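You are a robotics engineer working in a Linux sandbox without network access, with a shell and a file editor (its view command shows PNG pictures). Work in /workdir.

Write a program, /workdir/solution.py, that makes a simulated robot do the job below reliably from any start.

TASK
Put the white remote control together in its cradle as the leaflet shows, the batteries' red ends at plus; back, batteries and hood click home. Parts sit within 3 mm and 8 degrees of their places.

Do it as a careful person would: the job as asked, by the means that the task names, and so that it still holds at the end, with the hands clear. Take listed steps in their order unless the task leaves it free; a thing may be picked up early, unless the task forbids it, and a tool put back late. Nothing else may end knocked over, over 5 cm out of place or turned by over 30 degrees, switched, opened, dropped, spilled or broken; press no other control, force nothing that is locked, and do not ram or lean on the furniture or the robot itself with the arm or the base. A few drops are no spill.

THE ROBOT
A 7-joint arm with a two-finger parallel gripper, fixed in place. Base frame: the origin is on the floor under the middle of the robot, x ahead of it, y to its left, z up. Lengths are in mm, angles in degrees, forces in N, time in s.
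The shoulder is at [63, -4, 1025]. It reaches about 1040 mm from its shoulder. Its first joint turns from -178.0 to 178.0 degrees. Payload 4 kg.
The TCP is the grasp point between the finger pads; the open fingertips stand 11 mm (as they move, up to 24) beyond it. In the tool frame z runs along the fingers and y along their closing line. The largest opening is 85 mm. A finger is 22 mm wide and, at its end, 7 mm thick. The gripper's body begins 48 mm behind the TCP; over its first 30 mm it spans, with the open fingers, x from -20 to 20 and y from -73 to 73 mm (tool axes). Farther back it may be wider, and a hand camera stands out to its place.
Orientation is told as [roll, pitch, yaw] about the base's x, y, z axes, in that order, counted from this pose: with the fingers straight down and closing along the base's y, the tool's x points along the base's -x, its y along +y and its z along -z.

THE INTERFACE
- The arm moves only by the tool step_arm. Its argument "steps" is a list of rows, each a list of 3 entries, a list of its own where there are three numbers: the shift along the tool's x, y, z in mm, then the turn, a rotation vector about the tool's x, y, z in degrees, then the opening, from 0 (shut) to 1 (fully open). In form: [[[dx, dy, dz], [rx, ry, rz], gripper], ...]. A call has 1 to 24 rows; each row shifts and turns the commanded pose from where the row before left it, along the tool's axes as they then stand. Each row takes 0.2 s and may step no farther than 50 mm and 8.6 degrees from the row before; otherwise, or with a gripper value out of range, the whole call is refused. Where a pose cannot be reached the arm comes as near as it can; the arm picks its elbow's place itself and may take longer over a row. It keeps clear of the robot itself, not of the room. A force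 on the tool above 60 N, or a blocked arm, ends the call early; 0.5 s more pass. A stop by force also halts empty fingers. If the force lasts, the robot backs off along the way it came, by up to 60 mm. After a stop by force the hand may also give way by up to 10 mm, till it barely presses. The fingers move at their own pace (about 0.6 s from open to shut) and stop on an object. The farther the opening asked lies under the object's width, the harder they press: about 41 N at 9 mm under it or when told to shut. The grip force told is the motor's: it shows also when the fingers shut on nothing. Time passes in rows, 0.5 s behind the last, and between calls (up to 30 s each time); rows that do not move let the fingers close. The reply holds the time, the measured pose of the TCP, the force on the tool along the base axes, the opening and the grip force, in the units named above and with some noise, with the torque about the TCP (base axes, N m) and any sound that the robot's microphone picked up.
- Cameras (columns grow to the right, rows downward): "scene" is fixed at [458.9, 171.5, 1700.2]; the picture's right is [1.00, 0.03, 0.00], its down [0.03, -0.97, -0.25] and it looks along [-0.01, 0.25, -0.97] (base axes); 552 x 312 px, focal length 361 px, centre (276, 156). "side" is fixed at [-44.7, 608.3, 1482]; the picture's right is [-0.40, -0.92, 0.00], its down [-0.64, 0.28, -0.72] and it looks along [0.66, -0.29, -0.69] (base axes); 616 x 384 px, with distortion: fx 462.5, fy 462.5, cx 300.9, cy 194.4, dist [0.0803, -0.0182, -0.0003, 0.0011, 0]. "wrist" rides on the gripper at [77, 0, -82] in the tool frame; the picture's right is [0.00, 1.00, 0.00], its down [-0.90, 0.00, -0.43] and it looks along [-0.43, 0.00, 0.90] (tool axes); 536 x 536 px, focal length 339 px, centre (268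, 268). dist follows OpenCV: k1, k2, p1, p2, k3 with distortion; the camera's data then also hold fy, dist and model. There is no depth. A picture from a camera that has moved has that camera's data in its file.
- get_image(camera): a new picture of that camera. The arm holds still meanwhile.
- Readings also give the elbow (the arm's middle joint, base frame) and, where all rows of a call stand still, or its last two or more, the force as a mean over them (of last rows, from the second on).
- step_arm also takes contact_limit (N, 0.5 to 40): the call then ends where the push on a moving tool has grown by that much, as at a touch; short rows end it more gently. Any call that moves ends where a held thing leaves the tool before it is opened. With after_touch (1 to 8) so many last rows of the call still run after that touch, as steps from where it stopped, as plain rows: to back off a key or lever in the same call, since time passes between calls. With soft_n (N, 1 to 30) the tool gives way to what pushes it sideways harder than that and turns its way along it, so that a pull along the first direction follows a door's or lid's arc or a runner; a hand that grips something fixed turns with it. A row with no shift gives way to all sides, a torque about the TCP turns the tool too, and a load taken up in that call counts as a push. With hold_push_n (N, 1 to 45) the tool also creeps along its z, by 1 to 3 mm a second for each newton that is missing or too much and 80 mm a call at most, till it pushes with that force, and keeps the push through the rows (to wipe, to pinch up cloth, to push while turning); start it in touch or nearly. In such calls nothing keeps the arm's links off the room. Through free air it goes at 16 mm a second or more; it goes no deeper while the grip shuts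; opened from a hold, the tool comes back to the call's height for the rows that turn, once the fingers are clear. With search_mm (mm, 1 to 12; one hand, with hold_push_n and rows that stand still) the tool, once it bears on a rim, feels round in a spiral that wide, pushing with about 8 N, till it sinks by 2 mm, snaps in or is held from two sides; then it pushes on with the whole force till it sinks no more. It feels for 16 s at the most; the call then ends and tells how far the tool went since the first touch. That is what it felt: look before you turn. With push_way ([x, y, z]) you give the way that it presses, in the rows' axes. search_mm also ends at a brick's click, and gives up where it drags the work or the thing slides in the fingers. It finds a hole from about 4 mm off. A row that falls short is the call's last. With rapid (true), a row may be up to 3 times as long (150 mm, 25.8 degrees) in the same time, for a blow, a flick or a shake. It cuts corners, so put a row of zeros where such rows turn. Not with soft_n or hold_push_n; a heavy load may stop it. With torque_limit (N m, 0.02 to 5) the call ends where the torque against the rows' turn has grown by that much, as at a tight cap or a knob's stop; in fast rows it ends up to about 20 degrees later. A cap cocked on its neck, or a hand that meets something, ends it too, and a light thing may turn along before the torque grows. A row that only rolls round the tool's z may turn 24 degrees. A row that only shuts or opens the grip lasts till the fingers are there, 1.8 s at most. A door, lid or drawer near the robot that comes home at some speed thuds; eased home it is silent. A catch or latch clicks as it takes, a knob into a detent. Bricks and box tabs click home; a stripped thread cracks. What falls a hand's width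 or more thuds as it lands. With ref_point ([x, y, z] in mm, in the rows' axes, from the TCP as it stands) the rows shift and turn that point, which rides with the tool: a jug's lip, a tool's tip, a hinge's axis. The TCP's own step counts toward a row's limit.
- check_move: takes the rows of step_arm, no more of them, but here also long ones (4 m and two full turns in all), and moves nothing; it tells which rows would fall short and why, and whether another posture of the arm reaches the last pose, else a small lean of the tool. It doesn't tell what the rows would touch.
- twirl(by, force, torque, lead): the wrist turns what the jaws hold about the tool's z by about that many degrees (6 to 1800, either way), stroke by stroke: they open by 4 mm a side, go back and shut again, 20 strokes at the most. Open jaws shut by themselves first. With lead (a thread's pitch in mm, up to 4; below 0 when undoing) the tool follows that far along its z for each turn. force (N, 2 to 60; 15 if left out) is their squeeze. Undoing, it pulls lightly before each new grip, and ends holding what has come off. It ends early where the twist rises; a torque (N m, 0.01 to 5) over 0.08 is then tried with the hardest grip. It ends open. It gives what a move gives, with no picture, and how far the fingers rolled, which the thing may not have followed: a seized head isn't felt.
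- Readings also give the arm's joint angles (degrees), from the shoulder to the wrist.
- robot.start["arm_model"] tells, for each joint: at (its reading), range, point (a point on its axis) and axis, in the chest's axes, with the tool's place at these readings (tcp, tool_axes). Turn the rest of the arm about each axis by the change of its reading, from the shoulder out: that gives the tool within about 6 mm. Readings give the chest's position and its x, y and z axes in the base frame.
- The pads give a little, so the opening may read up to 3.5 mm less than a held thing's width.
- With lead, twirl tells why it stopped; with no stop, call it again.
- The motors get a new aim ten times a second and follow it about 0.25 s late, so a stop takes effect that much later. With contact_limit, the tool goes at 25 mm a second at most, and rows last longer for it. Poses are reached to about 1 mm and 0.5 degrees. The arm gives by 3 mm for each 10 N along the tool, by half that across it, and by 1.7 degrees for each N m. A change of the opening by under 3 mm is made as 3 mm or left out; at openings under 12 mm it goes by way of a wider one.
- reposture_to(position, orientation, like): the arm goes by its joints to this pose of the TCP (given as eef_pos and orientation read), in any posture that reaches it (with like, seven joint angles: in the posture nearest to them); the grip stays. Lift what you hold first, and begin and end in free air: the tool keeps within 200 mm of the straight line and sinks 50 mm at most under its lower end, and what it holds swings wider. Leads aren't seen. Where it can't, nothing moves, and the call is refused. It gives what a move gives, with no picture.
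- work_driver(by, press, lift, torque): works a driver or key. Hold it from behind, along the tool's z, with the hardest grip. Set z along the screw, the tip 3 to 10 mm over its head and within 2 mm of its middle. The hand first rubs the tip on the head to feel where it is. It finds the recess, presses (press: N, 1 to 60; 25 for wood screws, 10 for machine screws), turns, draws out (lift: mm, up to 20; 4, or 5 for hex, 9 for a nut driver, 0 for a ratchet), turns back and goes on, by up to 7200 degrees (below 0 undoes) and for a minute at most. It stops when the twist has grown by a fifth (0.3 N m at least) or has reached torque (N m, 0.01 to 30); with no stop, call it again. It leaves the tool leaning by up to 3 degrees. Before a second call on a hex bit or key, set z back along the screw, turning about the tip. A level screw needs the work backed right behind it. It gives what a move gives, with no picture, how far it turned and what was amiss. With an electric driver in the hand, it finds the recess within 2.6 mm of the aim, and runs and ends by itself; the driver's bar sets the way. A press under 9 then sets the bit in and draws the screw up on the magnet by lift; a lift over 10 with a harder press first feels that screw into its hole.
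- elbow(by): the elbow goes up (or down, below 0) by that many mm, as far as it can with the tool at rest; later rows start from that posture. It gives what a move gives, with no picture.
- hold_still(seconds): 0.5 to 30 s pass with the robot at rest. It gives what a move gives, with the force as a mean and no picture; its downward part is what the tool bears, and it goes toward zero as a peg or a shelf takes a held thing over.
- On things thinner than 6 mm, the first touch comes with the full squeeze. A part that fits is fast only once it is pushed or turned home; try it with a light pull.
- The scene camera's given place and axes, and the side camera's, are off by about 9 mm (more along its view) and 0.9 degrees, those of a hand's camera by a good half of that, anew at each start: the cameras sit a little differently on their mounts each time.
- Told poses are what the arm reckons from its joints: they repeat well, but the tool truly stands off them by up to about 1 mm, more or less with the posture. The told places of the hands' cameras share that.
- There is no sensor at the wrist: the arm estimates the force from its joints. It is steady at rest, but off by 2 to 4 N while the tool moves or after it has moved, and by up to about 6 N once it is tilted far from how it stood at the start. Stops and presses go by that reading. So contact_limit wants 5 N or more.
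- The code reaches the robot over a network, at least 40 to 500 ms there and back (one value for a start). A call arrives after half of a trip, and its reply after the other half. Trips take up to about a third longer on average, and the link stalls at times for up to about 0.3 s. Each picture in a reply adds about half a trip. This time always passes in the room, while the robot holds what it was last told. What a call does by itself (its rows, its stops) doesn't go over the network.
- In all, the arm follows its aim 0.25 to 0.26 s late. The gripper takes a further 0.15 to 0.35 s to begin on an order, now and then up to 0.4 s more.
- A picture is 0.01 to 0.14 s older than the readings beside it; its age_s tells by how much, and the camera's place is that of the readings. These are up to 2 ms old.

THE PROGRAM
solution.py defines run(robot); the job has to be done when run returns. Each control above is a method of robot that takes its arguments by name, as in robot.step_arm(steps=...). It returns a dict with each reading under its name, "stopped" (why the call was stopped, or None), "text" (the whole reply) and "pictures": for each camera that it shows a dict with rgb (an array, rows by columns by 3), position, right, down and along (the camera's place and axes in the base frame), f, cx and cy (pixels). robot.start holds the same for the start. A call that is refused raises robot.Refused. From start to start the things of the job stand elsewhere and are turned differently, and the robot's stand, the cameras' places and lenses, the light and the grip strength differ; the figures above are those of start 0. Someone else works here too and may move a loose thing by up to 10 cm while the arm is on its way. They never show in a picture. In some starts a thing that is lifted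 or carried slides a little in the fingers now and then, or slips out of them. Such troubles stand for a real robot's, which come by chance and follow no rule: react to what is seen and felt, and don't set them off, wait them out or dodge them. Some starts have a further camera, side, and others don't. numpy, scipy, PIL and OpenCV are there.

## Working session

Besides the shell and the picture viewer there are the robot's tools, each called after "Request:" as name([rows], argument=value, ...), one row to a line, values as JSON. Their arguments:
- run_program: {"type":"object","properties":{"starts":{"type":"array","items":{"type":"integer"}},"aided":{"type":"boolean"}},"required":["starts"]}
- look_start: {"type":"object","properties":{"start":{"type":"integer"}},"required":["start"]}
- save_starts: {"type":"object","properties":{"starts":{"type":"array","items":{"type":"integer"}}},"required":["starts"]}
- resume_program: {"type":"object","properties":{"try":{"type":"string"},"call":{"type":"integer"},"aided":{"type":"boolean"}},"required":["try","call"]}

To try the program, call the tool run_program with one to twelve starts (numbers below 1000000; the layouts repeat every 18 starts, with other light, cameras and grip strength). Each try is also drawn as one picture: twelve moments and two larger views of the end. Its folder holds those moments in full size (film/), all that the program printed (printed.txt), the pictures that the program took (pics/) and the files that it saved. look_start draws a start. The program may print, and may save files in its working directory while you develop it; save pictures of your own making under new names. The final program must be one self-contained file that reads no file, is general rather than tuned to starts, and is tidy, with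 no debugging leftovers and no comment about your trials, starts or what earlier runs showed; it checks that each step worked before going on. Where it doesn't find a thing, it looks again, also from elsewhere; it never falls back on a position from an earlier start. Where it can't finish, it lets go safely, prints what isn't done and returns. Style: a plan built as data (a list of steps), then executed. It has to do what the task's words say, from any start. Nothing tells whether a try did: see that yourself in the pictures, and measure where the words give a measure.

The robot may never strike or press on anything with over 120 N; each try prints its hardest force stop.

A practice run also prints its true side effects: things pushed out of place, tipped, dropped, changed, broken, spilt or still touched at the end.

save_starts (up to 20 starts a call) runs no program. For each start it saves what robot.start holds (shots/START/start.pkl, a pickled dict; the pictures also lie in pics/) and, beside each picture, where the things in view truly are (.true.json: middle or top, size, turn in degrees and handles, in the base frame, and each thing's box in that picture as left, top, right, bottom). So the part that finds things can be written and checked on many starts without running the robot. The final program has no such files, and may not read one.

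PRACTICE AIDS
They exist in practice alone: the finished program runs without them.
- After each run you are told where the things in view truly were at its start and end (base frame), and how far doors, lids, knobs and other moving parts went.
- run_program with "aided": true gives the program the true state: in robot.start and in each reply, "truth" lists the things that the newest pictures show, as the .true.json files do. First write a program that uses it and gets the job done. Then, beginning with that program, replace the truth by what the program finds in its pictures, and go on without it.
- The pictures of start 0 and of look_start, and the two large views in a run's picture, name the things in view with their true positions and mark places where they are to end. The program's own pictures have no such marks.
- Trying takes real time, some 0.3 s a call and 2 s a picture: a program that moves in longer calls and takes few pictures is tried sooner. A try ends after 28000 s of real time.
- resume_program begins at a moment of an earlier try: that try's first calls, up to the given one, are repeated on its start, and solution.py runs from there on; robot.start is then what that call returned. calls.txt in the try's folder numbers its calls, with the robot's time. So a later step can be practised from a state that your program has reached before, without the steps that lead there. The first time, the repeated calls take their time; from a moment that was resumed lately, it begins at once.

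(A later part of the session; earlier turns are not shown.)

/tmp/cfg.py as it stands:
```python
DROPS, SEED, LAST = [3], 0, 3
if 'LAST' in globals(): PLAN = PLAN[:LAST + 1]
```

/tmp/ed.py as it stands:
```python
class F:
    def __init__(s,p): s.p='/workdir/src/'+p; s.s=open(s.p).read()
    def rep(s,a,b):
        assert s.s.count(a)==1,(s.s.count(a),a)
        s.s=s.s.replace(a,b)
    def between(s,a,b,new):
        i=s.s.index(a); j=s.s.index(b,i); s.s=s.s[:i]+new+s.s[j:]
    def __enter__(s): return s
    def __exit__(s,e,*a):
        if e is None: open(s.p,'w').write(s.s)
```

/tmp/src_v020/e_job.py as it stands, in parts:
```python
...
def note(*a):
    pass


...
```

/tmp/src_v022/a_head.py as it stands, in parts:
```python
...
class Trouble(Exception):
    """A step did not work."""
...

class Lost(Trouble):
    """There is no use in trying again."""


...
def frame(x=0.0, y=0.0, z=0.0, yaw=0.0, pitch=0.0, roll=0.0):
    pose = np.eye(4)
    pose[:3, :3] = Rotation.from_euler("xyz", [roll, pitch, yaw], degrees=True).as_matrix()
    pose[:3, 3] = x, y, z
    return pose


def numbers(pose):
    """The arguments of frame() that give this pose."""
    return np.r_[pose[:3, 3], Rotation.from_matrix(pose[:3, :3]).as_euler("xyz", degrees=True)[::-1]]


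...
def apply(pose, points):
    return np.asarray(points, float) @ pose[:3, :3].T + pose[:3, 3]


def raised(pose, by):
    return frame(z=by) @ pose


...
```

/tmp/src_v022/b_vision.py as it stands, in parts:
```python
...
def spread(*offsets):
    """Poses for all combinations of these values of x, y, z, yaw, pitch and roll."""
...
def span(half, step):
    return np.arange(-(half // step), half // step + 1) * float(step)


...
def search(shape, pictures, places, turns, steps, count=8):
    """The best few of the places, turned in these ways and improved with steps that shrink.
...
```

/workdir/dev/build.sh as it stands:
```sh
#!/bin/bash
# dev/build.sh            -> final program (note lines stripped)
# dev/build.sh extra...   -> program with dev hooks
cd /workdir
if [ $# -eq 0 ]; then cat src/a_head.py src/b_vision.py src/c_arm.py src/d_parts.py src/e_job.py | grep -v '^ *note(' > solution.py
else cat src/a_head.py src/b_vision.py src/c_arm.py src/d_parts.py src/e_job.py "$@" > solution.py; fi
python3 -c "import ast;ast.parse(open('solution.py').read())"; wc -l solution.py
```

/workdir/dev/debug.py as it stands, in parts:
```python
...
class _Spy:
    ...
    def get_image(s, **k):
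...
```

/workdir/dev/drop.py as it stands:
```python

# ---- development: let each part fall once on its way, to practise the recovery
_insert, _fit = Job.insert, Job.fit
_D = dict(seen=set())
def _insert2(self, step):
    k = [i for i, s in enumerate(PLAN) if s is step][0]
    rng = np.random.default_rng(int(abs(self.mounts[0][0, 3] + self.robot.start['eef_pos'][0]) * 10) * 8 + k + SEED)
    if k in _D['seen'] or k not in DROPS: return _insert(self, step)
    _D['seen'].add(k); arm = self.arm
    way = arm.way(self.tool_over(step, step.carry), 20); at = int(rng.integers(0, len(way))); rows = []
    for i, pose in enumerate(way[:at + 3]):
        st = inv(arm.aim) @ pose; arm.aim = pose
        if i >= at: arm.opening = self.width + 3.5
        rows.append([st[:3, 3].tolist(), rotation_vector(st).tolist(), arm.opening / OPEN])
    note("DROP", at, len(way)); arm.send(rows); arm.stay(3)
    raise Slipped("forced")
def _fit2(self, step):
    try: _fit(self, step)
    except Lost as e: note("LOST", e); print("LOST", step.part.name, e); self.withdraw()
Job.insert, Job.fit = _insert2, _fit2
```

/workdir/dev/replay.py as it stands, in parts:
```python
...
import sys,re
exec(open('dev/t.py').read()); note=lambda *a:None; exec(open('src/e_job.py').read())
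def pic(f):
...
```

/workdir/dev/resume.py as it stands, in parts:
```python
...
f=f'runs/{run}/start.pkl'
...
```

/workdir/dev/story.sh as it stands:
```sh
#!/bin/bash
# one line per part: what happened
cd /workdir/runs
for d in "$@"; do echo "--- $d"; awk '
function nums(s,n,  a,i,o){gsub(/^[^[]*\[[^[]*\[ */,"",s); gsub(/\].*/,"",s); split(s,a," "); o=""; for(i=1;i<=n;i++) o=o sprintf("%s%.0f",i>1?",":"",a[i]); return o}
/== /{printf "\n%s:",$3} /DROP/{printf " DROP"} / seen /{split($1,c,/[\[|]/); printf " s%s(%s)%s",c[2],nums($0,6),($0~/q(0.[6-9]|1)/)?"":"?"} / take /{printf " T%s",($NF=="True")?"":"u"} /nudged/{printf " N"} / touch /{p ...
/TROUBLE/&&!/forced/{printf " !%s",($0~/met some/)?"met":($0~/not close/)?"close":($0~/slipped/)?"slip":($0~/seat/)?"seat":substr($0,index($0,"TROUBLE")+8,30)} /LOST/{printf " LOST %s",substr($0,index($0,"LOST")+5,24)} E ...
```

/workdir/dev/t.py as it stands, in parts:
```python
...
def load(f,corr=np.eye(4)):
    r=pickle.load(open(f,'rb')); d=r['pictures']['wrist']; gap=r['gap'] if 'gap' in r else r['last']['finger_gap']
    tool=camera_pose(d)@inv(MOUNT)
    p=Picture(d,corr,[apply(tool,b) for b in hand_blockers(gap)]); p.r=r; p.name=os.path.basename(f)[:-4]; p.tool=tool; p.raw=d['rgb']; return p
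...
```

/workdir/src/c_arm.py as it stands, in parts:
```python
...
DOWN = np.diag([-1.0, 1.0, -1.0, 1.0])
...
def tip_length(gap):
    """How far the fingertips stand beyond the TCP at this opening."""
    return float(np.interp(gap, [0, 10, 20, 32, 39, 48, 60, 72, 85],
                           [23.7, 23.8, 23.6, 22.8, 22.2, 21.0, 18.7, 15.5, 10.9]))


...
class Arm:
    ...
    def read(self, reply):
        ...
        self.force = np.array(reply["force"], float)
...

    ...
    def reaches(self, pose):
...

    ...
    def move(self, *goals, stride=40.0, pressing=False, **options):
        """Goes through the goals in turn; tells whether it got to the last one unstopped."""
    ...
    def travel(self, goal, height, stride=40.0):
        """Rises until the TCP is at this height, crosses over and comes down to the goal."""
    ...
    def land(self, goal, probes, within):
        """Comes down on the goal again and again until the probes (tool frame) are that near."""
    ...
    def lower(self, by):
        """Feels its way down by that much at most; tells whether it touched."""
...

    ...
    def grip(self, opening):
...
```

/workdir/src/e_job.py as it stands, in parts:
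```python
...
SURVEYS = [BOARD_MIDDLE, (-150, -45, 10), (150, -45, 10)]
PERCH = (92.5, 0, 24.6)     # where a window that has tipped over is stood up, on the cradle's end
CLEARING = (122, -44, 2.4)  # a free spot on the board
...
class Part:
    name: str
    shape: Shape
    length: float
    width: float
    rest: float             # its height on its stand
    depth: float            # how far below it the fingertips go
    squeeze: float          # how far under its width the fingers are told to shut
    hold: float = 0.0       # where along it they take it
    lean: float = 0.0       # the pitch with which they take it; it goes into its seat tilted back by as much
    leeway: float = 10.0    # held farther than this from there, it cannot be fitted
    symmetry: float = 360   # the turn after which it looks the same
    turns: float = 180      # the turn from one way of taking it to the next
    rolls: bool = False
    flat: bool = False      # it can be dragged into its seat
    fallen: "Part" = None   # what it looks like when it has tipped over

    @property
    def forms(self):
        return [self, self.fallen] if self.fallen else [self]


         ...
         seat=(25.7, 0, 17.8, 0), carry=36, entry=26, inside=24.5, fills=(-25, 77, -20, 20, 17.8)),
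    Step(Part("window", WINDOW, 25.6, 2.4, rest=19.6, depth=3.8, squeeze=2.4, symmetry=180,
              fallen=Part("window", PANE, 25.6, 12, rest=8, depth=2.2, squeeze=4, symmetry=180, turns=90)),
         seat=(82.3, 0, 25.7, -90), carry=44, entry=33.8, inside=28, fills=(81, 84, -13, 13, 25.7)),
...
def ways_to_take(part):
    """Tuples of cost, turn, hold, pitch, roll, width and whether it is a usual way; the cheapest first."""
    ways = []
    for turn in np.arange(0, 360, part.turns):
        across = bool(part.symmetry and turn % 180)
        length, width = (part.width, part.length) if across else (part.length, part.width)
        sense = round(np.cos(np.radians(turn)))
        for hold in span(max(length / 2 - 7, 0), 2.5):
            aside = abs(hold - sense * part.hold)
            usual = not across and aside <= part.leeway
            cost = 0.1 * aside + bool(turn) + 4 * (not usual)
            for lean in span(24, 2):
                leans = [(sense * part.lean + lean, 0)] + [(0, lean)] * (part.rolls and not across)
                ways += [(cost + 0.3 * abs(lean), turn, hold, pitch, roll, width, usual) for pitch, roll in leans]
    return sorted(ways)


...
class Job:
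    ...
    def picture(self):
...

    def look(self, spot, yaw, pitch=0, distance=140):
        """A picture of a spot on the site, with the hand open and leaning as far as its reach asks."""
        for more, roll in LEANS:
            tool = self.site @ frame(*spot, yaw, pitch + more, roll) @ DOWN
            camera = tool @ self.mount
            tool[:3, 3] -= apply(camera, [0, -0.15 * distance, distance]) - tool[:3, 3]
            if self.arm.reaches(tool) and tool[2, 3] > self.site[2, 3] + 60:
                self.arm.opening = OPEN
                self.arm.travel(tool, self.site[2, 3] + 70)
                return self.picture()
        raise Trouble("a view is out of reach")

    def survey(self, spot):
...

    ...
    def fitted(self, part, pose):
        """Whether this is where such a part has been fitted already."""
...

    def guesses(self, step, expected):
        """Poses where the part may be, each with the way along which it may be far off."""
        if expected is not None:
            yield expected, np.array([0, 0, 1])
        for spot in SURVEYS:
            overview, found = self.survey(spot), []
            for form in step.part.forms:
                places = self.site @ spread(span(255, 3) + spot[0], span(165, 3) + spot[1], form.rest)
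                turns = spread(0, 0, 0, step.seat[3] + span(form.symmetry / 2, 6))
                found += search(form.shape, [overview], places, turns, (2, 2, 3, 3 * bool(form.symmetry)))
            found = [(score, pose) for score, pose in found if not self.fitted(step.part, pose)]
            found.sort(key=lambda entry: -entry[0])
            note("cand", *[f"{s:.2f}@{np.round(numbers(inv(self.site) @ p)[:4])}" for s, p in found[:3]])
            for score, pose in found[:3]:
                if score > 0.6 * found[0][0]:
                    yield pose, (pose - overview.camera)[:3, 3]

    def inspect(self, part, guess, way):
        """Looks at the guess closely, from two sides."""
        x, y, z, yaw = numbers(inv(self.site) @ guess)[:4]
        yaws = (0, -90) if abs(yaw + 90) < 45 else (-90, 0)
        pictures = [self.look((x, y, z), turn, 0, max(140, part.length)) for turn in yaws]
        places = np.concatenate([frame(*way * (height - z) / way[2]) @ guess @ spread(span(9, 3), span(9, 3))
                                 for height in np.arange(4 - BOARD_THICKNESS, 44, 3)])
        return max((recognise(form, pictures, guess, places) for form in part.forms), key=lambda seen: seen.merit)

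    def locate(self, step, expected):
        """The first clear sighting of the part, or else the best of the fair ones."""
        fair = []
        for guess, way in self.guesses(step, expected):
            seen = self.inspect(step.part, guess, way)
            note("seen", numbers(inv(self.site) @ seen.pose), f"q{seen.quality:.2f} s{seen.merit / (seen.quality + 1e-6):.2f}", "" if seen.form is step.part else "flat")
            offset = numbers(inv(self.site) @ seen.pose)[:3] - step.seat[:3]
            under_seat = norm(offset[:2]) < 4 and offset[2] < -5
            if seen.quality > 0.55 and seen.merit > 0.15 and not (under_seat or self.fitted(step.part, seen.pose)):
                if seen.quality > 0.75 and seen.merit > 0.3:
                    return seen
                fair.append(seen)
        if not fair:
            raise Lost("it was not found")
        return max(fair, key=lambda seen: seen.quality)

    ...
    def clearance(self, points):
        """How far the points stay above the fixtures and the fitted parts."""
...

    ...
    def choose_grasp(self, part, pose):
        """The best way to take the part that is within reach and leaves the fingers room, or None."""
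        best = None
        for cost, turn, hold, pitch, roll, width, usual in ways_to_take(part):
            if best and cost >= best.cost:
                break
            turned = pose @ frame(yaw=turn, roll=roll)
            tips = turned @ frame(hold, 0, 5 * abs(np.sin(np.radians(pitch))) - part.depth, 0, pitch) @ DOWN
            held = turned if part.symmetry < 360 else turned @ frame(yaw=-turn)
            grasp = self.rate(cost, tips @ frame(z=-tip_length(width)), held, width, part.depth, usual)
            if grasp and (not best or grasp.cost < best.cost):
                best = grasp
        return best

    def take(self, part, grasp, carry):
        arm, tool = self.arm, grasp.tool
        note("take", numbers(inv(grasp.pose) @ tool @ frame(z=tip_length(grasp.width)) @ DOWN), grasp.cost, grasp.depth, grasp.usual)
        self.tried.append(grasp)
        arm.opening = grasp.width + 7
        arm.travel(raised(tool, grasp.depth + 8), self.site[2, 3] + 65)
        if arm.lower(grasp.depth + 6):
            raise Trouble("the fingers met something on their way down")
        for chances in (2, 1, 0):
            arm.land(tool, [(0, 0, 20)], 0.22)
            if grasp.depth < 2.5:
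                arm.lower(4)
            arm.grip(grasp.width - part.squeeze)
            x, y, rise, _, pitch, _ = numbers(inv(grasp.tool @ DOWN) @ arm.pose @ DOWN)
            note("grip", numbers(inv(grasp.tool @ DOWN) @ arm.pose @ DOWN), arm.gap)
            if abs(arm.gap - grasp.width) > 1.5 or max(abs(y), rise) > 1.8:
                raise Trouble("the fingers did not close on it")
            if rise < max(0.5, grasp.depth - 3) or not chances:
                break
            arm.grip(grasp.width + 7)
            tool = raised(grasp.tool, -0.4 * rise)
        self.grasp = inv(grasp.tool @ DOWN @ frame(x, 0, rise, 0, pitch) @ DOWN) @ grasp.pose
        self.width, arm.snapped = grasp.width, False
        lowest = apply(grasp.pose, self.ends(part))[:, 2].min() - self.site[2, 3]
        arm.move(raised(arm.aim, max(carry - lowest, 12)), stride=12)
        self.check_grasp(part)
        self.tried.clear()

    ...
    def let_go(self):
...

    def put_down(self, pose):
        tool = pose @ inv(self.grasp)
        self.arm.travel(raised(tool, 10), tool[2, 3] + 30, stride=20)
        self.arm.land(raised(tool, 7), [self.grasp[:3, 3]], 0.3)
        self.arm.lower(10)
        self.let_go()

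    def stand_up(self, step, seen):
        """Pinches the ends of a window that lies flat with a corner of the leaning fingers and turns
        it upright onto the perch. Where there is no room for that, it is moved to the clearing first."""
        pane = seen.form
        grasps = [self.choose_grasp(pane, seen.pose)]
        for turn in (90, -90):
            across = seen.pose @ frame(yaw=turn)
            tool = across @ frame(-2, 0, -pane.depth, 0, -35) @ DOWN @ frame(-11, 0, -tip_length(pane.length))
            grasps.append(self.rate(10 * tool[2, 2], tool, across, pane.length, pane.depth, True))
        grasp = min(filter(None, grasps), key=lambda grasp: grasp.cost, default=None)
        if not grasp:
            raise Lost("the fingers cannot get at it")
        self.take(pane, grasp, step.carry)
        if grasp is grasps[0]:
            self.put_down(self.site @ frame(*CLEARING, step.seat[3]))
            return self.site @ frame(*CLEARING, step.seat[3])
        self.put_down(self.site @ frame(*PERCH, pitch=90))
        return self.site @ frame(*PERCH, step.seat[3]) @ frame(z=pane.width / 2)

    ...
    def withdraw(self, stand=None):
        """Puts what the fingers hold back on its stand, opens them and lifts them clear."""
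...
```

```bash
cd /workdir; cat > /tmp/edit5.py <<'E'
exec(open('/tmp/ed.py').read())
with F('a_head.py') as f:
    f.rep('''class Lost(Trouble):''','''class OutOfView(Trouble):
    """The hand cannot get to where it would see a spot."""


class Lost(Trouble):''')
with F('e_job.py') as f:
    f.rep('raise Trouble("a view is out of reach")','raise OutOfView("a view is out of reach")')
    f.rep("span(max(length / 2 - 7, 0), 2.5)","span(max(length / 2 - 7, 7.5), 2.5)")
    f.rep("held = turned if part.symmetry < 360 else turned @ frame(yaw=-turn)","held = turned @ frame(yaw=-(turn % part.symmetry)) if part.symmetry else turned")
    f.rep("depth=3.8, squeeze=2.4, symmetry=180,\n","depth=3.8, squeeze=2.4, symmetry=180, turns=90, merit=0.5,\n")
    f.rep('''    rolls: bool = False
''','''    merit: float = 0.15     # the least with which it counts as seen
    rolls: bool = False
''')
    f.rep('''        pane = seen.form
        grasps = [self.choose_grasp(pane, seen.pose)]
        for turn in (90, -90):
            across = seen.pose @ frame(yaw=turn)
''','''        pane = seen.form
        pose = raised(seen.pose, np.clip(step.part.width - self.clearance([seen.pose[:3, 3]]), 0, 1.5))
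        grasps = [self.choose_grasp(pane, pose)]
        for turn in (90, -90):
            across = pose @ frame(yaw=turn)
''')
    f.between('    def guesses(','    def inspect(','''    def guesses(self, step, expected):
        """Poses where the part may be, each with the way along which it may be far off."""
        if expected is not None:
            yield expected, np.array([0, 0, 1])
        given = []
        for spot in SURVEYS:
            overview, found = self.survey(spot), []
            for form in step.part.forms:
                places = self.site @ spread(span(255, 3) + spot[0], span(150, 3) + spot[1], form.rest)
                turns = spread(0, 0, 0, step.seat[3] + span(form.symmetry / 2, 6))
                found += search(form.shape, [overview], places, turns, (2, 2, 3, 3 * bool(form.symmetry)))
            found = [(score, pose) for score, pose in found if not self.fitted(step.part, pose)]
            found.sort(key=lambda entry: -entry[0])
            note("cand", *[f"{s:.2f}@{np.round(numbers(inv(self.site) @ p)[:4])}" for s, p in found[:3]])
            limit = len(given) + 3
            for score, pose in found:
                tries = sum(norm((pose - other)[:2, 3]) < 25 for other in given)
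                if score > 0.5 * found[0][0] and tries < 2 and len(given) < limit:
                    given.append(pose)
                    yield pose, (pose - overview.camera)[:3, 3]

''')
    f.rep('''            seen = self.inspect(step.part, guess, way)
''','''            try:
                seen = self.inspect(step.part, guess, way)
            except OutOfView:
                continue
''')
    f.between('''            offset = numbers(inv(self.site) @ seen.pose)[:3] - step.seat[:3]''','''        if not fair:''','''            if self.credible(step, seen):
                if seen.quality > 0.75 and seen.merit > 0.3:
                    return seen
                fair.append(seen)
''')
    f.rep('''    def locate(self''','''    def credible(self, step, seen):
        offset = numbers(inv(self.site) @ seen.pose)[:3] - step.seat[:3]
        if self.fitted(step.part, seen.pose) or norm(offset[:2]) < 4 and offset[2] < -5:
            return False
        return seen.quality > 0.55 and seen.merit > step.part.merit

    def locate(self''')
E
python3 /tmp/edit5.py
cat > /tmp/snip.py <<'E'
pane=step.part.fallen; home=job.site@frame(*CLEARING,-90); exp=job.site@frame(122.6,-45,2.4,0)
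first=True
for corner,pre,sq in [(0,2,2),(1,2,2),(1,0,2),(1,2,4),(1,4,2),(1,2,1.3),(2,2,2),(2,4,2),(0,0,4),(0,2,4),(1,2,2),(1,4,2)]:
    seen=job.locate(step,exp); pose=frame(*numbers(seen.pose)[:2],job.site[2,3]+2.4,numbers(seen.pose)[3])
    w=12 if corner==2 else 25.6
    opts=[]
    for turn in ((0,180) if corner==2 else (90,-90)):
        a=pose@frame(yaw=turn)
        tool=a@frame(-2,0,-1.7,0,-35)@DOWN@frame(-11,0,-tip_length(w)) if corner==1 else a@frame(0,0,-1.9)@DOWN@frame(z=-tip_length(w))
        if arm.reaches(raised(tool,22)): opts.append((tool,a))
    if not opts: note('unreachable'); continue
    tool,a=opts[0]
    try:
        arm.opening=w+7; arm.travel(raised(tool,10),job.site[2,3]+65); arm.lower(8); arm.land(tool,[(0,0,20)],.25)
        t=arm.lower(5); z1=arm.pose[2,3]-tool[2,3]
        if pre: arm.move(raised(arm.aim,-pre),pressing=True)
        z2=arm.pose[2,3]-tool[2,3]; f2=arm.force[2]
        arm.grip(w-sq); z3=arm.pose[2,3]-tool[2,3]; g=arm.gap
        job.grasp=inv(arm.pose)@pose; job.width=w
        arm.move(raised(arm.aim,25),stride=10); job.picture()
        note('EXP',corner,pre,sq,'touch',t,z1,z2,f2,'after',z3,'gap',g,arm.gap)
        if abs(arm.gap-w)<1.2:
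            if abs(numbers(inv(home)@pose)[3])>90: job.grasp=job.grasp@frame(yaw=180)
            job.put_down(home); exp=home
        else: job.let_go(); exp=None
    except Trouble as e:
        note('EXP',corner,pre,sq,'trouble',e); job.grasp=None; job.withdraw(); exp=None
E
grep -n "^26[0-6]" runs/024_start1006/calls.txt | cut -c1-80; python3 dev/resume.py 024_start1006 264 /tmp/snip.py
```

```text
260:260 317.8 s step_arm
261:261 320.6 s step_arm
262:262 321.4 s step_arm
263:263 322.5 s step_arm
264:264 322.6 s get_image
265:265 325.1 s step_arm
266:266 328.3 s step_arm
1233 solution.py
```

Request:
resume_program(try="024_start1006", call=264, aided=true)

```text
start 1006: the program ran to its end; ended at 711 s after 308 calls; force stops 0; side effects: none; picture: runs/025_start1006/film.png
truly, at the start (base frame, mm): round blue rocker middle [262.0, 601.0, 785.0], turned -45.0 degrees; black key mat middle [322.0, 541.0, 785.0], turned -45.0 degrees; green circuit board middle [357.0, 661.0, 789.0], turned -45.0 degrees; red window middle [587.0, 431.0, 788.0], turned -45.0 degrees; back shell middle [502.0, 368.0, 787.0], turned -45.0 degrees; yellow battery middle [615.0, 368.0, 785.0], turned -45.0 degrees; yellow battery middle [650.0, 403.0, 785.0], turned -45.0 degrees; white battery hood middle [389.0, 474.0, 784.0], turned -45.0 degrees; thick cradle board middle [452.0, 495.0, 766.0], turned -45.0 degrees; front shell middle [484.0, 527.0, 791.0], turned -45.0 degrees
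truly, at the end (base frame, mm): round blue rocker middle [481.0, 531.0, 787.0], turned -45.0 degrees; black key mat middle [517.0, 494.0, 787.0], turned -45.0 degrees; green circuit board middle [502.0, 509.0, 794.0], turned -45.0 degrees; red window middle [518.0, 423.0, 775.0], turned -52.0 degrees; back shell middle [518.0, 361.0, 785.0], turned -47.0 degrees; yellow battery middle [615.0, 368.0, 785.0], turned -45.0 degrees; yellow battery middle [650.0, 403.0, 785.0], turned -45.0 degrees; white battery hood middle [389.0, 474.0, 784.0], turned -45.0 degrees; front shell middle [484.0, 528.0, 791.0], turned -45.0 degrees; thick cradle board middle [452.0, 495.0, 766.0], turned -45.0 degrees; remote leaflet middle [624.0, 693.0, 873.0], turned -47.0 degrees
truly, parts that move: wipe pack lid turns from 0 (shut) to 150 (open) degrees: -0 at the start, -0 to -0 on the way, -0 at the end
```

```bash
cd /workdir; grep -E "EXP|seen|unreach|  !|T back" runs/025_start1006/log.txt | cut -c1-130 | sed 's/  */ /g'
```

```text
[5|328] T back shell [ 123.8 -100.5 13.1] yaw -0.10 tilt 0 [ 6.1 20.1]
[10|334] seen [122.74 -44.81 1.7 -0.34 -0.14 2.75] q0.91 s1.00 flat
[21|350] EXP 0 2 2 touch True -0.85 -0.85 2.00 after -0.25 gap 23.60 23.60
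[35|367] seen [ 47.48 -57.94 1.49 177.67 -2.59 0.93] q0.98 s1.00 flat
[35|367] unreachable
[48|384] seen [ 47.24 -57.87 1.68 -2.23 -0.56 1.62] q0.90 s1.00 flat
[48|384] unreachable
[61|401] seen [ 47.39 -58.23 1.31 -2.33 -0.34 1.01] q0.96 s1.00 flat
[61|401] unreachable
[74|418] seen [ 47.41 -58.05 1.59 -2.14 0.04 1.75] q0.97 s1.00 flat
[74|418] unreachable
[87|435] seen [ 47.48 -58. 1.33 -2.19 0.11 1.54] q0.96 s1.00 flat
[87|435] unreachable
[100|452] seen [ 47.26 -57.9 0.84 177.67 0.54 0.46] q0.93 s1.00 flat
[117|476] T back shell [124.5 -94.2 12.1] yaw -0.10 tilt 9 [-2.9 28.1]
[117|476] EXP 2 2 2 touch True -0.29 -0.49 4.20 after -0.59 gap 9.20 9.20
[131|493] seen [ 46.93 -61.76 1.67 -2.32 -1.06 -0.39] q0.95 s1.00 flat
[154|518] T back shell [125.2 -85. 12.1] yaw 6.90 tilt 9 [-2.9 27.1]
[154|518] EXP 2 4 2 touch True 7.21 6.31 5.00 after 3.21 gap 9.60 9.60
[168|536] seen [ 46.42 -59.75 1.59 -177.33 0.09 -0.99] q0.98 s1.00 flat
[189|562] T back shell [124.5 -89.9 12.1] yaw 3.90 tilt 9 [-2.9 28.1]
[189|562] EXP 0 0 4 touch True -0.85 -0.85 -0.90 after -0.15 gap 26.00 26.00
[191|566] ! stopped in row 10: the held thing left the tool; the commanded pose is now the measured one [-1.7, -0.3, 1.3]
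[191|566] EXP 0 0 4 trouble the part slipped out of the fingers
[205|584] seen [ 97.59 -53.94 1.66 -116.38 0.63 0.44] q1.00 s1.00 flat
[230|613] T back shell [124.5 -97. 12.1] yaw -0.10 tilt 9 [-3.9 28.1]
[230|613] EXP 0 2 4 touch True -0.05 -0.35 3.80 after 0.05 gap 22.80 22.00
[244|632] seen [ 95.17 -57.9 1.8 -116.16 0.64 0.69] q0.97 s1.00 flat
[268|660] T back shell [135.1 -97.7 12.1] yaw -2.10 tilt 9 [-2.9 27.1]
[268|660] EXP 1 2 2 touch True 4.04 4.24 5.40 after 1.94 gap 23.20 23.20
[282|679] seen [ 95.64 -53.38 1.52 -116.14 0.87 0.49] q1.00 s1.00 flat
[306|708] T back shell [140.1 -94.2 11.1] yaw -2.10 tilt 8 [-2.9 26.1]
[306|708] EXP 1 4 2 touch True 3.44 1.94 5.00 after 1.04 gap 24.40 23.60
```

```bash
cd /workdir; awk '/== window/{p=1} /== back/{p=0} p' runs/023_start1006/log.txt | grep -E "take|grip|TROUBLE|T red|seen|  !" | cut -c1-140 | sed 's/  */ /g' | sed -n '6,20p'; awk '/== window/{p=1} /== back/{p=0} p' runs/023_start1005/log.txt | grep -E "take|grip|TROUBLE|T red|seen|  !|down|over" | cut -c1-140 | sed 's/  */ /g' | sed -n '6,34p'; sed -n '250,272p' runs/023_start1006/calls.txt | tr '\n' ';'; ls runs/023_start1006/p2[45]*.pkl
```

```text
[232|281] T red window [120. 3.6 0.9] yaw 12.00 tilt 90 [-0.1 2.9]
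[241|293] seen [121.8 3.35 2.52 -92.26 0.68 -5.92] q0.98 s1.00 flat
[241|293] take [ 6.99 0. 4.34 -0. -35. 0. ] -2.27 1.97 False
[247|304] grip [ 0.04 -0.09 0.25 0.1 -0.22 -0.12] 25.60
[250|306] T red window [120. 3.6 43.9] yaw -47.00 tilt 90 [42.9 44.9]
[273|334] T red window [83.2 -7.7 21.9] yaw 90.00 tilt 90 [18.9 24.9]
[276|339] seen [ 84.66 -8.43 22.6 -88.96 -5.24 -0.29] q0.96 s1.00 flat
[222|286] T red window [79.1 -0.3 22.5] yaw -0.10 tilt 68 [19.5 26.5]
[231|299] seen [ 78.77 0.2 24.56 -89.7 0.86 -14.4 ] q0.90 s0.98 flat
[231|299] take [ 7.01 -0. 4.11 0. -35. -0. ] -4.68 2.20 False
[237|311] grip [ 0.06 -0.08 0.1 -0.12 0.2 -0.36] 26.10
[240|314] T red window [79.1 -0.3 45.5] yaw -0.10 tilt 67 [41.5 48.5]
[252|332] T red window [112.3 0.4 0.5] yaw 17.90 tilt 90 [-0.5 2.5]
[255|336] seen [112.02 1.19 2.31 -86.26 -0.39 -2.47] q1.00 s1.00 flat
[255|336] take [ 6.99 -0. 4.59 0. -35. 0. ] 0.16 1.71 False
[262|349] grip [-0.07 0.16 0.14 0.05 -0.27 -0.11] 26.10
[265|352] T red window [112.3 0.4 42.5] yaw 92.90 tilt 90 [41.5 43.5]
[275|368] T red window [85.4 0.4 21.5] yaw 5.90 tilt 90 [20.5 23.5]
[278|372] seen [ 85.79 0.22 22.12 -90. 2.32 -0.42] q0.89 s1.00 flat
[278|372] take [ 7.02 -0.03 4.97 0. -35. -0. ] 3.69 1.34 False
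[288|389] grip [-0.19 -0.1 -0.11 0.07 -0.12 0. ] 26.10
[291|392] T red window [85.4 0.4 43.5] yaw 69.90 tilt 90 [42.5 44.5]
[306|417] T red window [92.5 0.4 24.5] yaw -2.10 tilt 180 [18.5 30.5]
[309|421] seen [ 92.25 0.03 30.41 -91.75 0.73 -0.59] q0.91 s1.00 
[309|421] take [-0. -0. -3.8 -0. 0. -0. ] 0.00 3.80 True
[320|436] grip [-0.12 0.12 -0.17 0.1 -0.13 -0.11] 2.30
[323|439] T red window [91.8 -0.3 37.5] yaw -2.10 tilt 179 [31.5 43.5]
[326|441] T red window [81.9 -0.3 38.5] yaw -0.10 tilt 179 [32.5 44.5]
[333|448] T red window [81.9 -0.3 28.5] yaw -0.10 tilt 179 [21.5 34.5]
[333|448] over [-0.25 0.05 8.21 -0.05 -0.07 0.1 ]
[334|450] down True [ 0.46 -0.23 6.61 -0.05 -0.07 0.1 ]
[341|457] over [-0.18 -0.58 8.21 -0.05 -0.07 0.1 ]
[342|459] down True [-0.67 -0.94 6.81 -0.05 -0.07 0.1 ]
[350|467] T red window [83.3 -0.3 27.5] yaw -0.10 tilt 179 [21.5 34.5]
[350|467] over [ 0.18 0.62 8.11 -0.05 -0.07 0.1 ]
[351|469] down True [-0.46 0.41 6.71 -0.05 -0.07 0.1 ]
250 306.4 s get_image;251 309.4 s step_arm;252 310.6 s step_arm;253 311.6 s step_arm;254 312.7 s step_arm;255 313.7 s step_arm;256 314.8 s step_arm;257 315.8 s step_arm;258 316.8 s step_arm;259 317.9 s step_arm;260 318.9 s step_arm;261 319.9 s step_arm;262 321.0 s step_arm;263 322.0 s step_arm;264 323.0 s step_arm;265 324.2 s step_arm;266 325.2 s step_arm;267 327.6 s step_arm;268 328.6 s step_arm;269 329.8 s step_arm;270 331.2 s step_arm;271 333.4 s step_arm;272 334.5 s step_arm;runs/023_start1006/p2404.pkl
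runs/023_start1006/p241.pkl
runs/023_start1006/p2411.pkl
runs/023_start1006/p2424.pkl
runs/023_start1006/p2438.pkl
runs/023_start1006/p250.pkl
```

```bash
cd /workdir; cat > /tmp/snip.py <<'E'
def T(tag):
    r=robot.get_image(camera='wrist'); t=[t for t in r['truth'] if 'window' in t['name']]
    note('EXP',tag,numbers(inv(job.site)@arm.pose@G),arm.force,arm.gap,*([np.round(apply(inv(job.site),t[0]['centre']),1),t[0]['tilt'],np.round(np.array(t[0]['foot_top_z'])-job.site[2,3],1)] if t else []))
G=job.grasp
tool=job.site@frame(*PERCH,pitch=90)@inv(G)
arm.travel(raised(tool,10),tool[2,3]+30,stride=20); T('over')
arm.move(raised(tool,4),stride=5); T('4')
for h in (3,2,1,0,-1,-2):
    arm.move(raised(tool,h),pressing=True); T(h)
arm.grip(29); T('open')
arm.grip(33); T('open')
arm.move(raised(arm.aim,30),stride=10); T('up')
E
python3 dev/resume.py 023_start1006 250 /tmp/snip.py 21.6
```

```text
1218 solution.py
```

Request:
resume_program(try="023_start1006", call=250, aided=true)

```text
start 1006: the program ran to its end; ended at 323 s after 23 calls; force stops 0; side effects: none; picture: runs/026_start1006/film.png
truly, at the start (base frame, mm): round blue rocker middle [262.0, 601.0, 785.0], turned -45.0 degrees; black key mat middle [322.0, 541.0, 785.0], turned -45.0 degrees; green circuit board middle [357.0, 661.0, 789.0], turned -45.0 degrees; red window middle [587.0, 431.0, 788.0], turned -45.0 degrees; back shell middle [502.0, 368.0, 787.0], turned -45.0 degrees; yellow battery middle [615.0, 368.0, 785.0], turned -45.0 degrees; yellow battery middle [650.0, 403.0, 785.0], turned -45.0 degrees; white battery hood middle [389.0, 474.0, 784.0], turned -45.0 degrees; thick cradle board middle [452.0, 495.0, 766.0], turned -45.0 degrees; front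 shell middle [484.0, 527.0, 791.0], turned -45.0 degrees
truly, at the end (base frame, mm): round blue rocker middle [481.0, 531.0, 787.0], turned -44.0 degrees; black key mat middle [518.0, 494.0, 787.0], turned -45.0 degrees; green circuit board middle [503.0, 509.0, 794.0], turned -45.0 degrees; red window middle [540.0, 463.0, 796.0], turned 45.0 degrees; back shell middle [502.0, 368.0, 787.0], turned -45.0 degrees; yellow battery middle [615.0, 368.0, 785.0], turned -45.0 degrees; yellow battery middle [650.0, 403.0, 785.0], turned -45.0 degrees; white battery hood middle [389.0, 474.0, 784.0], turned -45.0 degrees; front shell middle [485.0, 527.0, 791.0], turned -45.0 degrees; thick cradle board middle [452.0, 495.0, 766.0], turned -45.0 degrees; remote leaflet middle [624.0, 693.0, 873.0], turned -47.0 degrees; blue bottle cap middle [761.0, 817.0, 898.0], turned -135.0 degrees; drying cloth middle [990.0, 465.0, 741.0], its own corners [[953.0, 652.0, 742.0], [808.0, 436.0, 745.0], [1024.0, 287.0, 741.0], [1169.0, 503.0, 743.0]], 100% lying open
truly, parts that move: wipe pack lid turns from 0 (shut) to 150 (open) degrees: -0 at the start, -0 to -0 on the way, -0 at the end
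```

```bash
cd /workdir; grep -E "EXP|  !" runs/026_start1006/log.txt | cut -c1-170 | sed 's/  */ /g'; python3 - <<'E'
import pickle,cv2,glob,numpy as np
fs=sorted(glob.glob('/workdir/runs/026_start1006/p*.pkl'))
ims=[cv2.resize(pickle.load(open(f,'rb'))['pictures']['wrist']['rgb'][250:410,170:370,::-1],None,fx=1.6,fy=1.6,interpolation=cv2.INTER_CUBIC) for f in fs]
ims+=[ims[0]*0]*(-len(ims)%4)
cv2.imwrite('/tmp/a.png',np.vstack([np.hstack(ims[i:i+4]) for i in range(0,len(ims),4)]))
E
```

```text
[3|310] EXP over [ 89.1 -7.03 34.7 165.3 89.77 165.31] [-1.3 -2.8 -0.2] 25.60 [86.1 -7.7 34.9] 6 [28.9 40.9]
[5|312] EXP 4 [ 90.3 -6.92 29.4 152.25 89.75 152.34] [-0.3 -2.8 1.2] 25.60 [86.8 -7. 28.9] 6 [22.9 35.9]
[7|313] EXP 3 [ 90.65 -6.71 28.9 141.78 89.72 141.85] [ 0. -4.6 3.8] 25.60 [86.8 -7. 28.9] 6 [22.9 34.9]
[9|314] EXP 2 [ 91.36 -7.28 27.9 141.78 89.72 141.85] [ 0.2 -4.9 3.8] 25.60 [87.5 -7.7 27.9] 6 [21.9 33.9]
[11|315] EXP 1 [ 91.57 -7.07 27.6 141.78 89.72 141.85] [ 0.7 -4.5 5.1] 25.60 [88.2 -7. 27.9] 6 [21.9 33.9]
[13|316] EXP 0 [ 91.57 -7.07 27.6 141.78 89.72 141.85] [ 0.7 -4.5 5.1] 25.60 [88.2 -7. 27.9] 6 [21.9 33.9]
[15|317] EXP -1 [ 92.21 -6.53 26.7 133.56 89.68 133.71] [ 1.9 -4.5 6. ] 25.60 [88.2 -7. 26.9] 6 [20.9 32.9]
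[17|318] EXP -2 [ 92.28 -6.6 26.6 127.32 89.64 127.46] [ 3.3 -3.7 6.4] 25.60 [88.2 -7. 26.9] 6 [19.9 32.9]
[19|320] EXP open [ 92.49 -6.96 26.5 133.56 89.68 133.71] [-1.2 -1.6 1.2] 29.20 [83.2 -6.2 21.9] 90 [18.9 24.9]
[21|322] EXP open [ 92.49 -7. 26.6 133.66 89.68 133.71] [-1.2 -1.6 1.2] 33.20 [83.2 -6.2 21.9] 90 [18.9 24.9]
[23|323] EXP up [ 89.03 -7.31 52.7 127.32 89.64 127.46] [-1.6 -1.4 0.2] 33.20 [83.2 -6.2 21.9] 90 [18.9 24.9]
```

View /tmp/a.png

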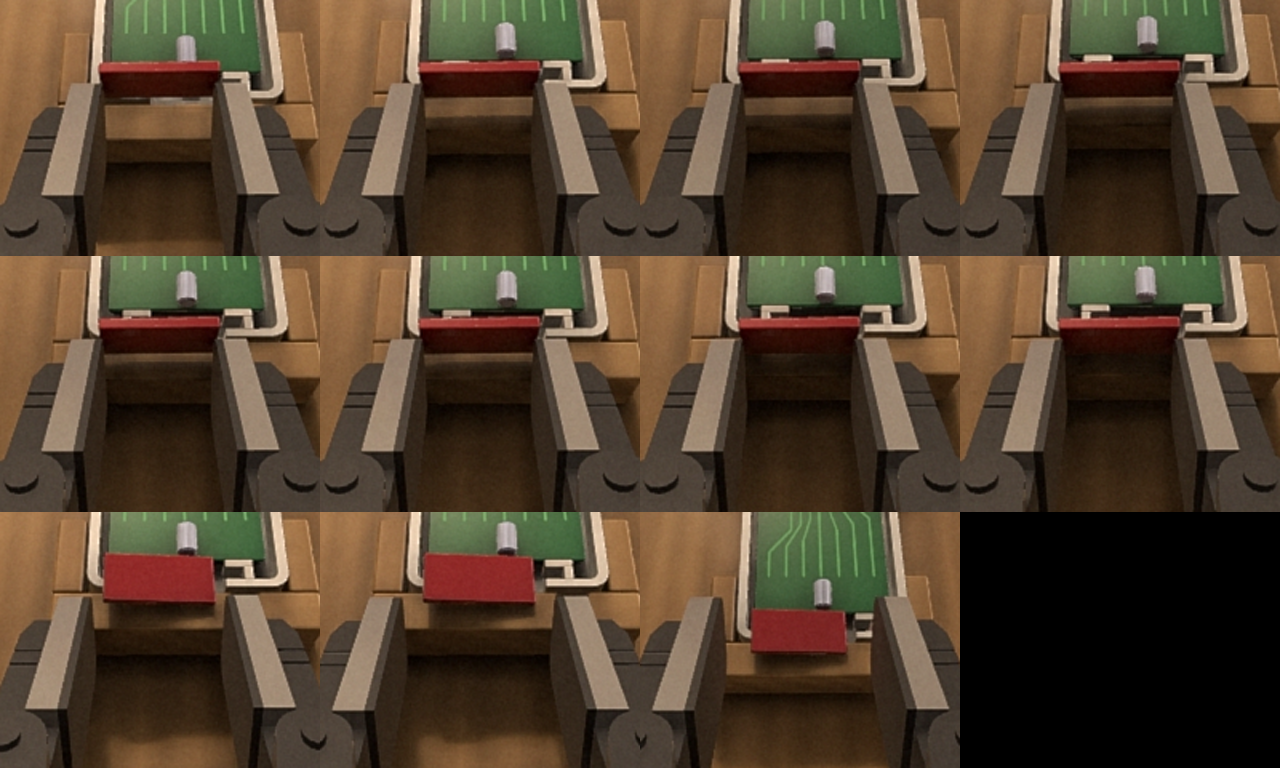

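```bash
cd /workdir; cat > /tmp/edit6.py <<'E'
exec(open('/tmp/ed.py').read())
with F('e_job.py') as f:
    f.rep('''            if grasp.depth < 2.5:
                arm.lower(4)
''','')
    f.rep("PERCH = (92.5,","PERCH = (93.3,")
    f.rep("across @ frame(-2, 0,","across @ frame(-3.3, 0,")
    f.rep('''        pose = raised(seen.pose, np.clip(step.part.width - self.clearance([seen.pose[:3, 3]]), 0, 1.5))
''','''        pose = frame(*numbers(seen.pose)[:4]) if seen.pose[2, 2] > 0.99 else seen.pose
        pose = raised(pose, np.clip(step.part.width - self.clearance([pose[:3, 3]]), 0, 1.5))
''')
    f.rep('''        self.arm.travel(raised(tool, 10), tool[2, 3] + 30, stride=20)
''','''        self.arm.travel(raised(tool, 20), tool[2, 3] + 30, stride=20)
''')
E
python3 /tmp/edit6.py; dev/build.sh dev/debug.py dev/drop.py /tmp/cfg.py
```

```text
1217 solution.py
```

Request:
run_program(starts=[1003,1004,1005,1006,1008,1011], aided=true)

```text
start 1003: the program ran to its end; ended at 480 s after 312 calls; force stops 0; side effects: none; picture: runs/027_start1003/film.png
truly, at the start (base frame, mm): round blue rocker middle [191.0, 672.0, 785.0], turned -45.0 degrees; black key mat middle [251.0, 612.0, 785.0], turned -45.0 degrees; green circuit board middle [286.0, 732.0, 789.0], turned -45.0 degrees; red window middle [516.0, 502.0, 788.0], turned -45.0 degrees; back shell middle [431.0, 438.0, 787.0], turned -45.0 degrees; yellow battery middle [544.0, 438.0, 785.0], turned -45.0 degrees; yellow battery middle [580.0, 474.0, 785.0], turned -45.0 degrees; white battery hood middle [318.0, 544.0, 784.0], turned -45.0 degrees; thick cradle board middle [382.0, 566.0, 766.0], turned -45.0 degrees; front shell middle [414.0, 598.0, 791.0], turned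 -45.0 degrees
truly, at the end (base frame, mm): round blue rocker middle [411.0, 602.0, 787.0], turned -45.0 degrees; black key mat middle [447.0, 565.0, 787.0], turned -45.0 degrees; green circuit board middle [432.0, 579.0, 794.0], turned -45.0 degrees; red window middle [485.0, 530.0, 780.0], turned -45.0 degrees; back shell middle [431.0, 438.0, 787.0], turned -45.0 degrees; yellow battery middle [544.0, 438.0, 785.0], turned -45.0 degrees; yellow battery middle [580.0, 474.0, 785.0], turned -45.0 degrees; white battery hood middle [318.0, 544.0, 784.0], turned -45.0 degrees; thick cradle board middle [382.0, 566.0, 766.0], turned -45.0 degrees; front shell middle [414.0, 598.0, 791.0], turned -45.0 degrees; remote leaflet middle [575.0, 750.0, 873.0], turned -49.0 degrees
truly, parts that move: wipe pack lid turns from 0 (shut) to 150 (open) degrees: -0 at the start, -0 to -0 on the way, -0 at the end
window: forced; looking again
LOST window it was not found
The remote control is put together.

start 1004: the program ran to its end; ended at 303 s after 263 calls; force stops 0; side effects: none; picture: runs/027_start1004/film.png
truly, at the start (base frame, mm): round blue rocker middle [297.0, 566.0, 785.0], turned -45.0 degrees; black key mat middle [357.0, 506.0, 785.0], turned -45.0 degrees; green circuit board middle [392.0, 626.0, 789.0], turned -45.0 degrees; red window middle [622.0, 396.0, 788.0], turned -45.0 degrees; back shell middle [537.0, 332.0, 787.0], turned -45.0 degrees; yellow battery middle [650.0, 332.0, 785.0], turned -45.0 degrees; yellow battery middle [686.0, 368.0, 785.0], turned -45.0 degrees; white battery hood middle [424.0, 438.0, 784.0], turned -45.0 degrees
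truly, at the end (base frame, mm): round blue rocker middle [517.0, 495.0, 787.0], turned -45.0 degrees; black key mat middle [553.0, 458.0, 787.0], turned -45.0 degrees; green circuit board middle [539.0, 473.0, 794.0], turned -45.0 degrees; red window middle [579.0, 433.0, 794.0], turned -45.0 degrees; back shell middle [537.0, 332.0, 787.0], turned -45.0 degrees; yellow battery middle [650.0, 332.0, 785.0], turned -45.0 degrees; yellow battery middle [686.0, 368.0, 785.0], turned -45.0 degrees; white battery hood middle [424.0, 438.0, 784.0], turned -45.0 degrees; front shell middle [520.0, 491.0, 791.0], turned -45.0 degrees; thick cradle board middle [488.0, 460.0, 766.0], turned -45.0 degrees; remote leaflet middle [687.0, 639.0, 873.0], turned -44.0 degrees; blue bottle cap middle [797.0, 781.0, 898.0], turned -135.0 degrees
truly, parts that move: wipe pack lid turns from 0 (shut) to 150 (open) degrees: -0 at the start, -0 to -0 on the way, -0 at the end
window: forced; looking again
The remote control is put together.

start 1005: the program ran to its end; ended at 405 s after 307 calls; force stops 0; side effects: none; picture: runs/027_start1005/film.png
truly, at the start (base frame, mm): round blue rocker middle [155.0, 566.0, 785.0], turned -45.0 degrees; black key mat middle [216.0, 506.0, 785.0], turned -45.0 degrees; green circuit board middle [251.0, 626.0, 789.0], turned -45.0 degrees; red window middle [481.0, 396.0, 788.0], turned -45.0 degrees; back shell middle [396.0, 332.0, 787.0], turned -45.0 degrees; yellow battery middle [509.0, 332.0, 785.0], turned -45.0 degrees; yellow battery middle [544.0, 368.0, 785.0], turned -45.0 degrees; white battery hood middle [283.0, 438.0, 784.0], turned -45.0 degrees; thick cradle board middle [346.0, 460.0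, 766.0], turned -45.0 degrees
truly, at the end (base frame, mm): round blue rocker middle [374.0, 496.0, 787.0], turned -45.0 degrees; black key mat middle [411.0, 459.0, 787.0], turned -45.0 degrees; green circuit board middle [396.0, 475.0, 794.0], turned -45.0 degrees; red window middle [436.0, 433.0, 794.0], turned -45.0 degrees; back shell middle [396.0, 332.0, 787.0], turned -45.0 degrees; yellow battery middle [509.0, 332.0, 785.0], turned -45.0 degrees; yellow battery middle [544.0, 368.0, 785.0], turned -45.0 degrees; white battery hood middle [283.0, 438.0, 784.0], turned -45.0 degrees; front shell middle [378.0, 492.0, 791.0], turned -45.0 degrees; thick cradle board middle [346.0, 460.0, 766.0], turned -45.0 degrees; remote leaflet middle [519.0, 646.0, 873.0], turned -46.0 degrees; blue bottle cap middle [655.0, 781.0, 898.0], turned -135.0 degrees
truly, parts that move: wipe pack lid turns from 0 (shut) to 150 (open) degrees: -0 at the start, -0 to -0 on the way, -0 at the end
window: forced; looking again
The remote control is put together.

start 1006: the program ran to its end; ended at 483 s after 396 calls; force stops 0; side effects: none; picture: runs/027_start1006/film.png
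truly, at the start (base frame, mm): round blue rocker middle [262.0, 601.0, 785.0], turned -45.0 degrees; black key mat middle [322.0, 541.0, 785.0], turned -45.0 degrees; green circuit board middle [357.0, 661.0, 789.0], turned -45.0 degrees; red window middle [587.0, 431.0, 788.0], turned -45.0 degrees; back shell middle [502.0, 368.0, 787.0], turned -45.0 degrees; yellow battery middle [615.0, 368.0, 785.0], turned -45.0 degrees; yellow battery middle [650.0, 403.0, 785.0], turned -45.0 degrees; white battery hood middle [389.0, 474.0, 784.0], turned -45.0 degrees; thick cradle board middle [452.0, 495.0, 766.0], turned -45.0 degrees; front shell middle [484.0, 527.0, 791.0], turned -45.0 degrees
truly, at the end (base frame, mm): round blue rocker middle [480.0, 532.0, 787.0], turned -45.0 degrees; black key mat middle [517.0, 495.0, 787.0], turned -45.0 degrees; green circuit board middle [502.0, 509.0, 794.0], turned -45.0 degrees; red window middle [543.0, 469.0, 794.0], turned -45.0 degrees; back shell middle [502.0, 368.0, 787.0], turned -45.0 degrees; yellow battery middle [615.0, 368.0, 785.0], turned -45.0 degrees; yellow battery middle [650.0, 403.0, 785.0], turned -45.0 degrees; white battery hood middle [388.0, 474.0, 784.0], turned -46.0 degrees; front shell middle [484.0, 528.0, 791.0], turned -45.0 degrees; thick cradle board middle [452.0, 495.0, 766.0], turned -45.0 degrees; remote leaflet middle [624.0, 693.0, 873.0], turned -47.0 degrees; blue bottle cap middle [761.0, 817.0, 898.0], turned -135.0 degrees
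truly, parts that move: wipe pack lid turns from 0 (shut) to 150 (open) degrees: -0 at the start, -0 to -0 on the way, -0 at the end
key mat: the part slipped out of the fingers; looking again
window: the part slipped out of the fingers; looking again
window: forced; looking again
The remote control is put together.

start 1008: the program ran to its end; ended at 257 s after 215 calls; force stops 0; side effects: none; picture: runs/027_start1008/film.png
truly, at the start (base frame, mm): round blue rocker middle [332.0, 530.0, 785.0], turned -45.0 degrees; black key mat middle [392.0, 470.0, 785.0], turned -45.0 degrees; green circuit board middle [428.0, 591.0, 789.0], turned -45.0 degrees; red window middle [658.0, 361.0, 788.0], turned -45.0 degrees; back shell middle [573.0, 297.0, 787.0], turned -45.0 degrees; yellow battery middle [686.0, 297.0, 785.0], turned -45.0 degrees; yellow battery middle [721.0, 332.0, 785.0], turned -45.0 degrees; white battery hood middle [460.0, 403.0, 784.0], turned -45.0 degrees
truly, at the end (base frame, mm): round blue rocker middle [552.0, 460.0, 787.0], turned -45.0 degrees; black key mat middle [589.0, 423.0, 787.0], turned -45.0 degrees; green circuit board middle [574.0, 438.0, 794.0], turned -45.0 degrees; red window middle [614.0, 398.0, 794.0], turned -44.0 degrees; back shell middle [573.0, 297.0, 787.0], turned -45.0 degrees; yellow battery middle [686.0, 297.0, 785.0], turned -45.0 degrees; yellow battery middle [721.0, 332.0, 785.0], turned -45.0 degrees; white battery hood middle [460.0, 403.0, 784.0], turned -45.0 degrees; front shell middle [555.0, 456.0, 791.0], turned -45.0 degrees; thick cradle board middle [523.0, 424.0, 766.0], turned -45.0 degrees; remote leaflet middle [701.0, 623.0, 873.0], turned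 -43.0 degrees
truly, parts that move: wipe pack lid turns from 0 (shut) to 150 (open) degrees: -0 at the start, -0 to -0 on the way, -0 at the end
window: forced; looking again
The remote control is put together.

start 1011: the program ran to its end; ended at 475 s after 308 calls; force stops 0; side effects: none; picture: runs/027_start1011/film.png
truly, at the start (base frame, mm): round blue rocker middle [226.0, 636.0, 785.0], turned -45.0 degrees; black key mat middle [286.0, 576.0, 785.0], turned -45.0 degrees; green circuit board middle [322.0, 697.0, 789.0], turned -45.0 degrees; red window middle [551.0, 467.0, 788.0], turned -45.0 degrees; back shell middle [467.0, 403.0, 787.0], turned -45.0 degrees; yellow battery middle [580.0, 403.0, 785.0], turned -45.0 degrees; yellow battery middle [615.0, 439.0, 785.0], turned -45.0 degrees; white battery hood middle [353.0, 509.0, 784.0], turned -45.0 degrees; thick cradle board middle [417.0, 530.0, 766.0], turned -45.0 degrees
truly, at the end (base frame, mm): round blue rocker middle [445.0, 567.0, 787.0], turned -45.0 degrees; black key mat middle [482.0, 530.0, 787.0], turned -45.0 degrees; green circuit board middle [467.0, 545.0, 794.0], turned -45.0 degrees; red window middle [508.0, 505.0, 794.0], turned -45.0 degrees; back shell middle [458.0, 395.0, 786.0], turned -45.0 degrees; yellow battery middle [580.0, 403.0, 785.0], turned -45.0 degrees; yellow battery middle [615.0, 439.0, 785.0], turned -45.0 degrees; white battery hood middle [353.0, 509.0, 784.0], turned -45.0 degrees; front shell middle [449.0, 563.0, 791.0], turned -45.0 degrees; thick cradle board middle [417.0, 530.0, 766.0], turned -45.0 degrees; remote leaflet middle [585.0, 718.0, 873.0], turned -46.0 degrees; blue bottle cap middle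 [726.0, 852.0, 898.0], turned -135.0 degrees
truly, parts that move: wipe pack lid turns from 0 (shut) to 150 (open) degrees: -0 at the start, -0 to -0 on the way, -0 at the end
window: forced; looking again
window: the fingers did not close on it; looking again
The remote control is put together.
```

```bash
cd /workdir; dev/story.sh 027_start{1003,1004,1005,1006,1008,1011} | grep -E "^(---|window)" | sed 's/the arm did not get there: out/reach/g' | cut -c1-600
```

```text
--- 027_start1003
window: s201(141,4,19,-90,-0,-1) T DROP s234(-126,-190,-7,-89,7,1)? s241(221,25,2,-91,51,0)? s250(221,-25,2,-93,51,-4)? s263(103,96,6,-77,1,-0)? s273(-25,-188,0,-89,3,1)? s283(-25,-183,23,-91,-0,1)? s293(224,34,20,-87,37,4)? s299(222,-22,23,-46,66,38) s308(28,-190,-7,-89,8,0)? LOST it was not found
--- 027_start1004
window: s180(140,4,20,-89,3,-1) T DROP s208(105,-1,13,-89,2,0) Tu s234(140,4,20,-89,2,-1) T s261(84,-0,25,-90,1,0)
--- 027_start1005
window: s188(140,4,20,-90,1,0) T DROP s218(89,2,22,-91,1,-13) T s259(93,0,30,-91,0,0) T s305(82,-1,26,-90,1,2)
--- 027_start1006
window: s259(140,5,20,-90,-1,-1) T !slip s282(140,4,20,-90,-1,0) T DROP s310(113,3,2,-91,-0,-4) T s353(90,-8,31,-90,-0,-0) T s394(82,0,26,-90,-1,-0)
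--- 027_start1008
window: s190(140,5,19,-90,0,-1) T DROP s213(82,1,26,-89,2,-2)
--- 027_start1011
window: s182(141,5,20,-90,-0,-0) T DROP s216(105,2,2,-91,1,-1) Tu !close s240(148,-54,3,-89,-0,-8) T s272(92,-0,30,-90,0,-1) T s306(83,1,26,-90,0,2)
```

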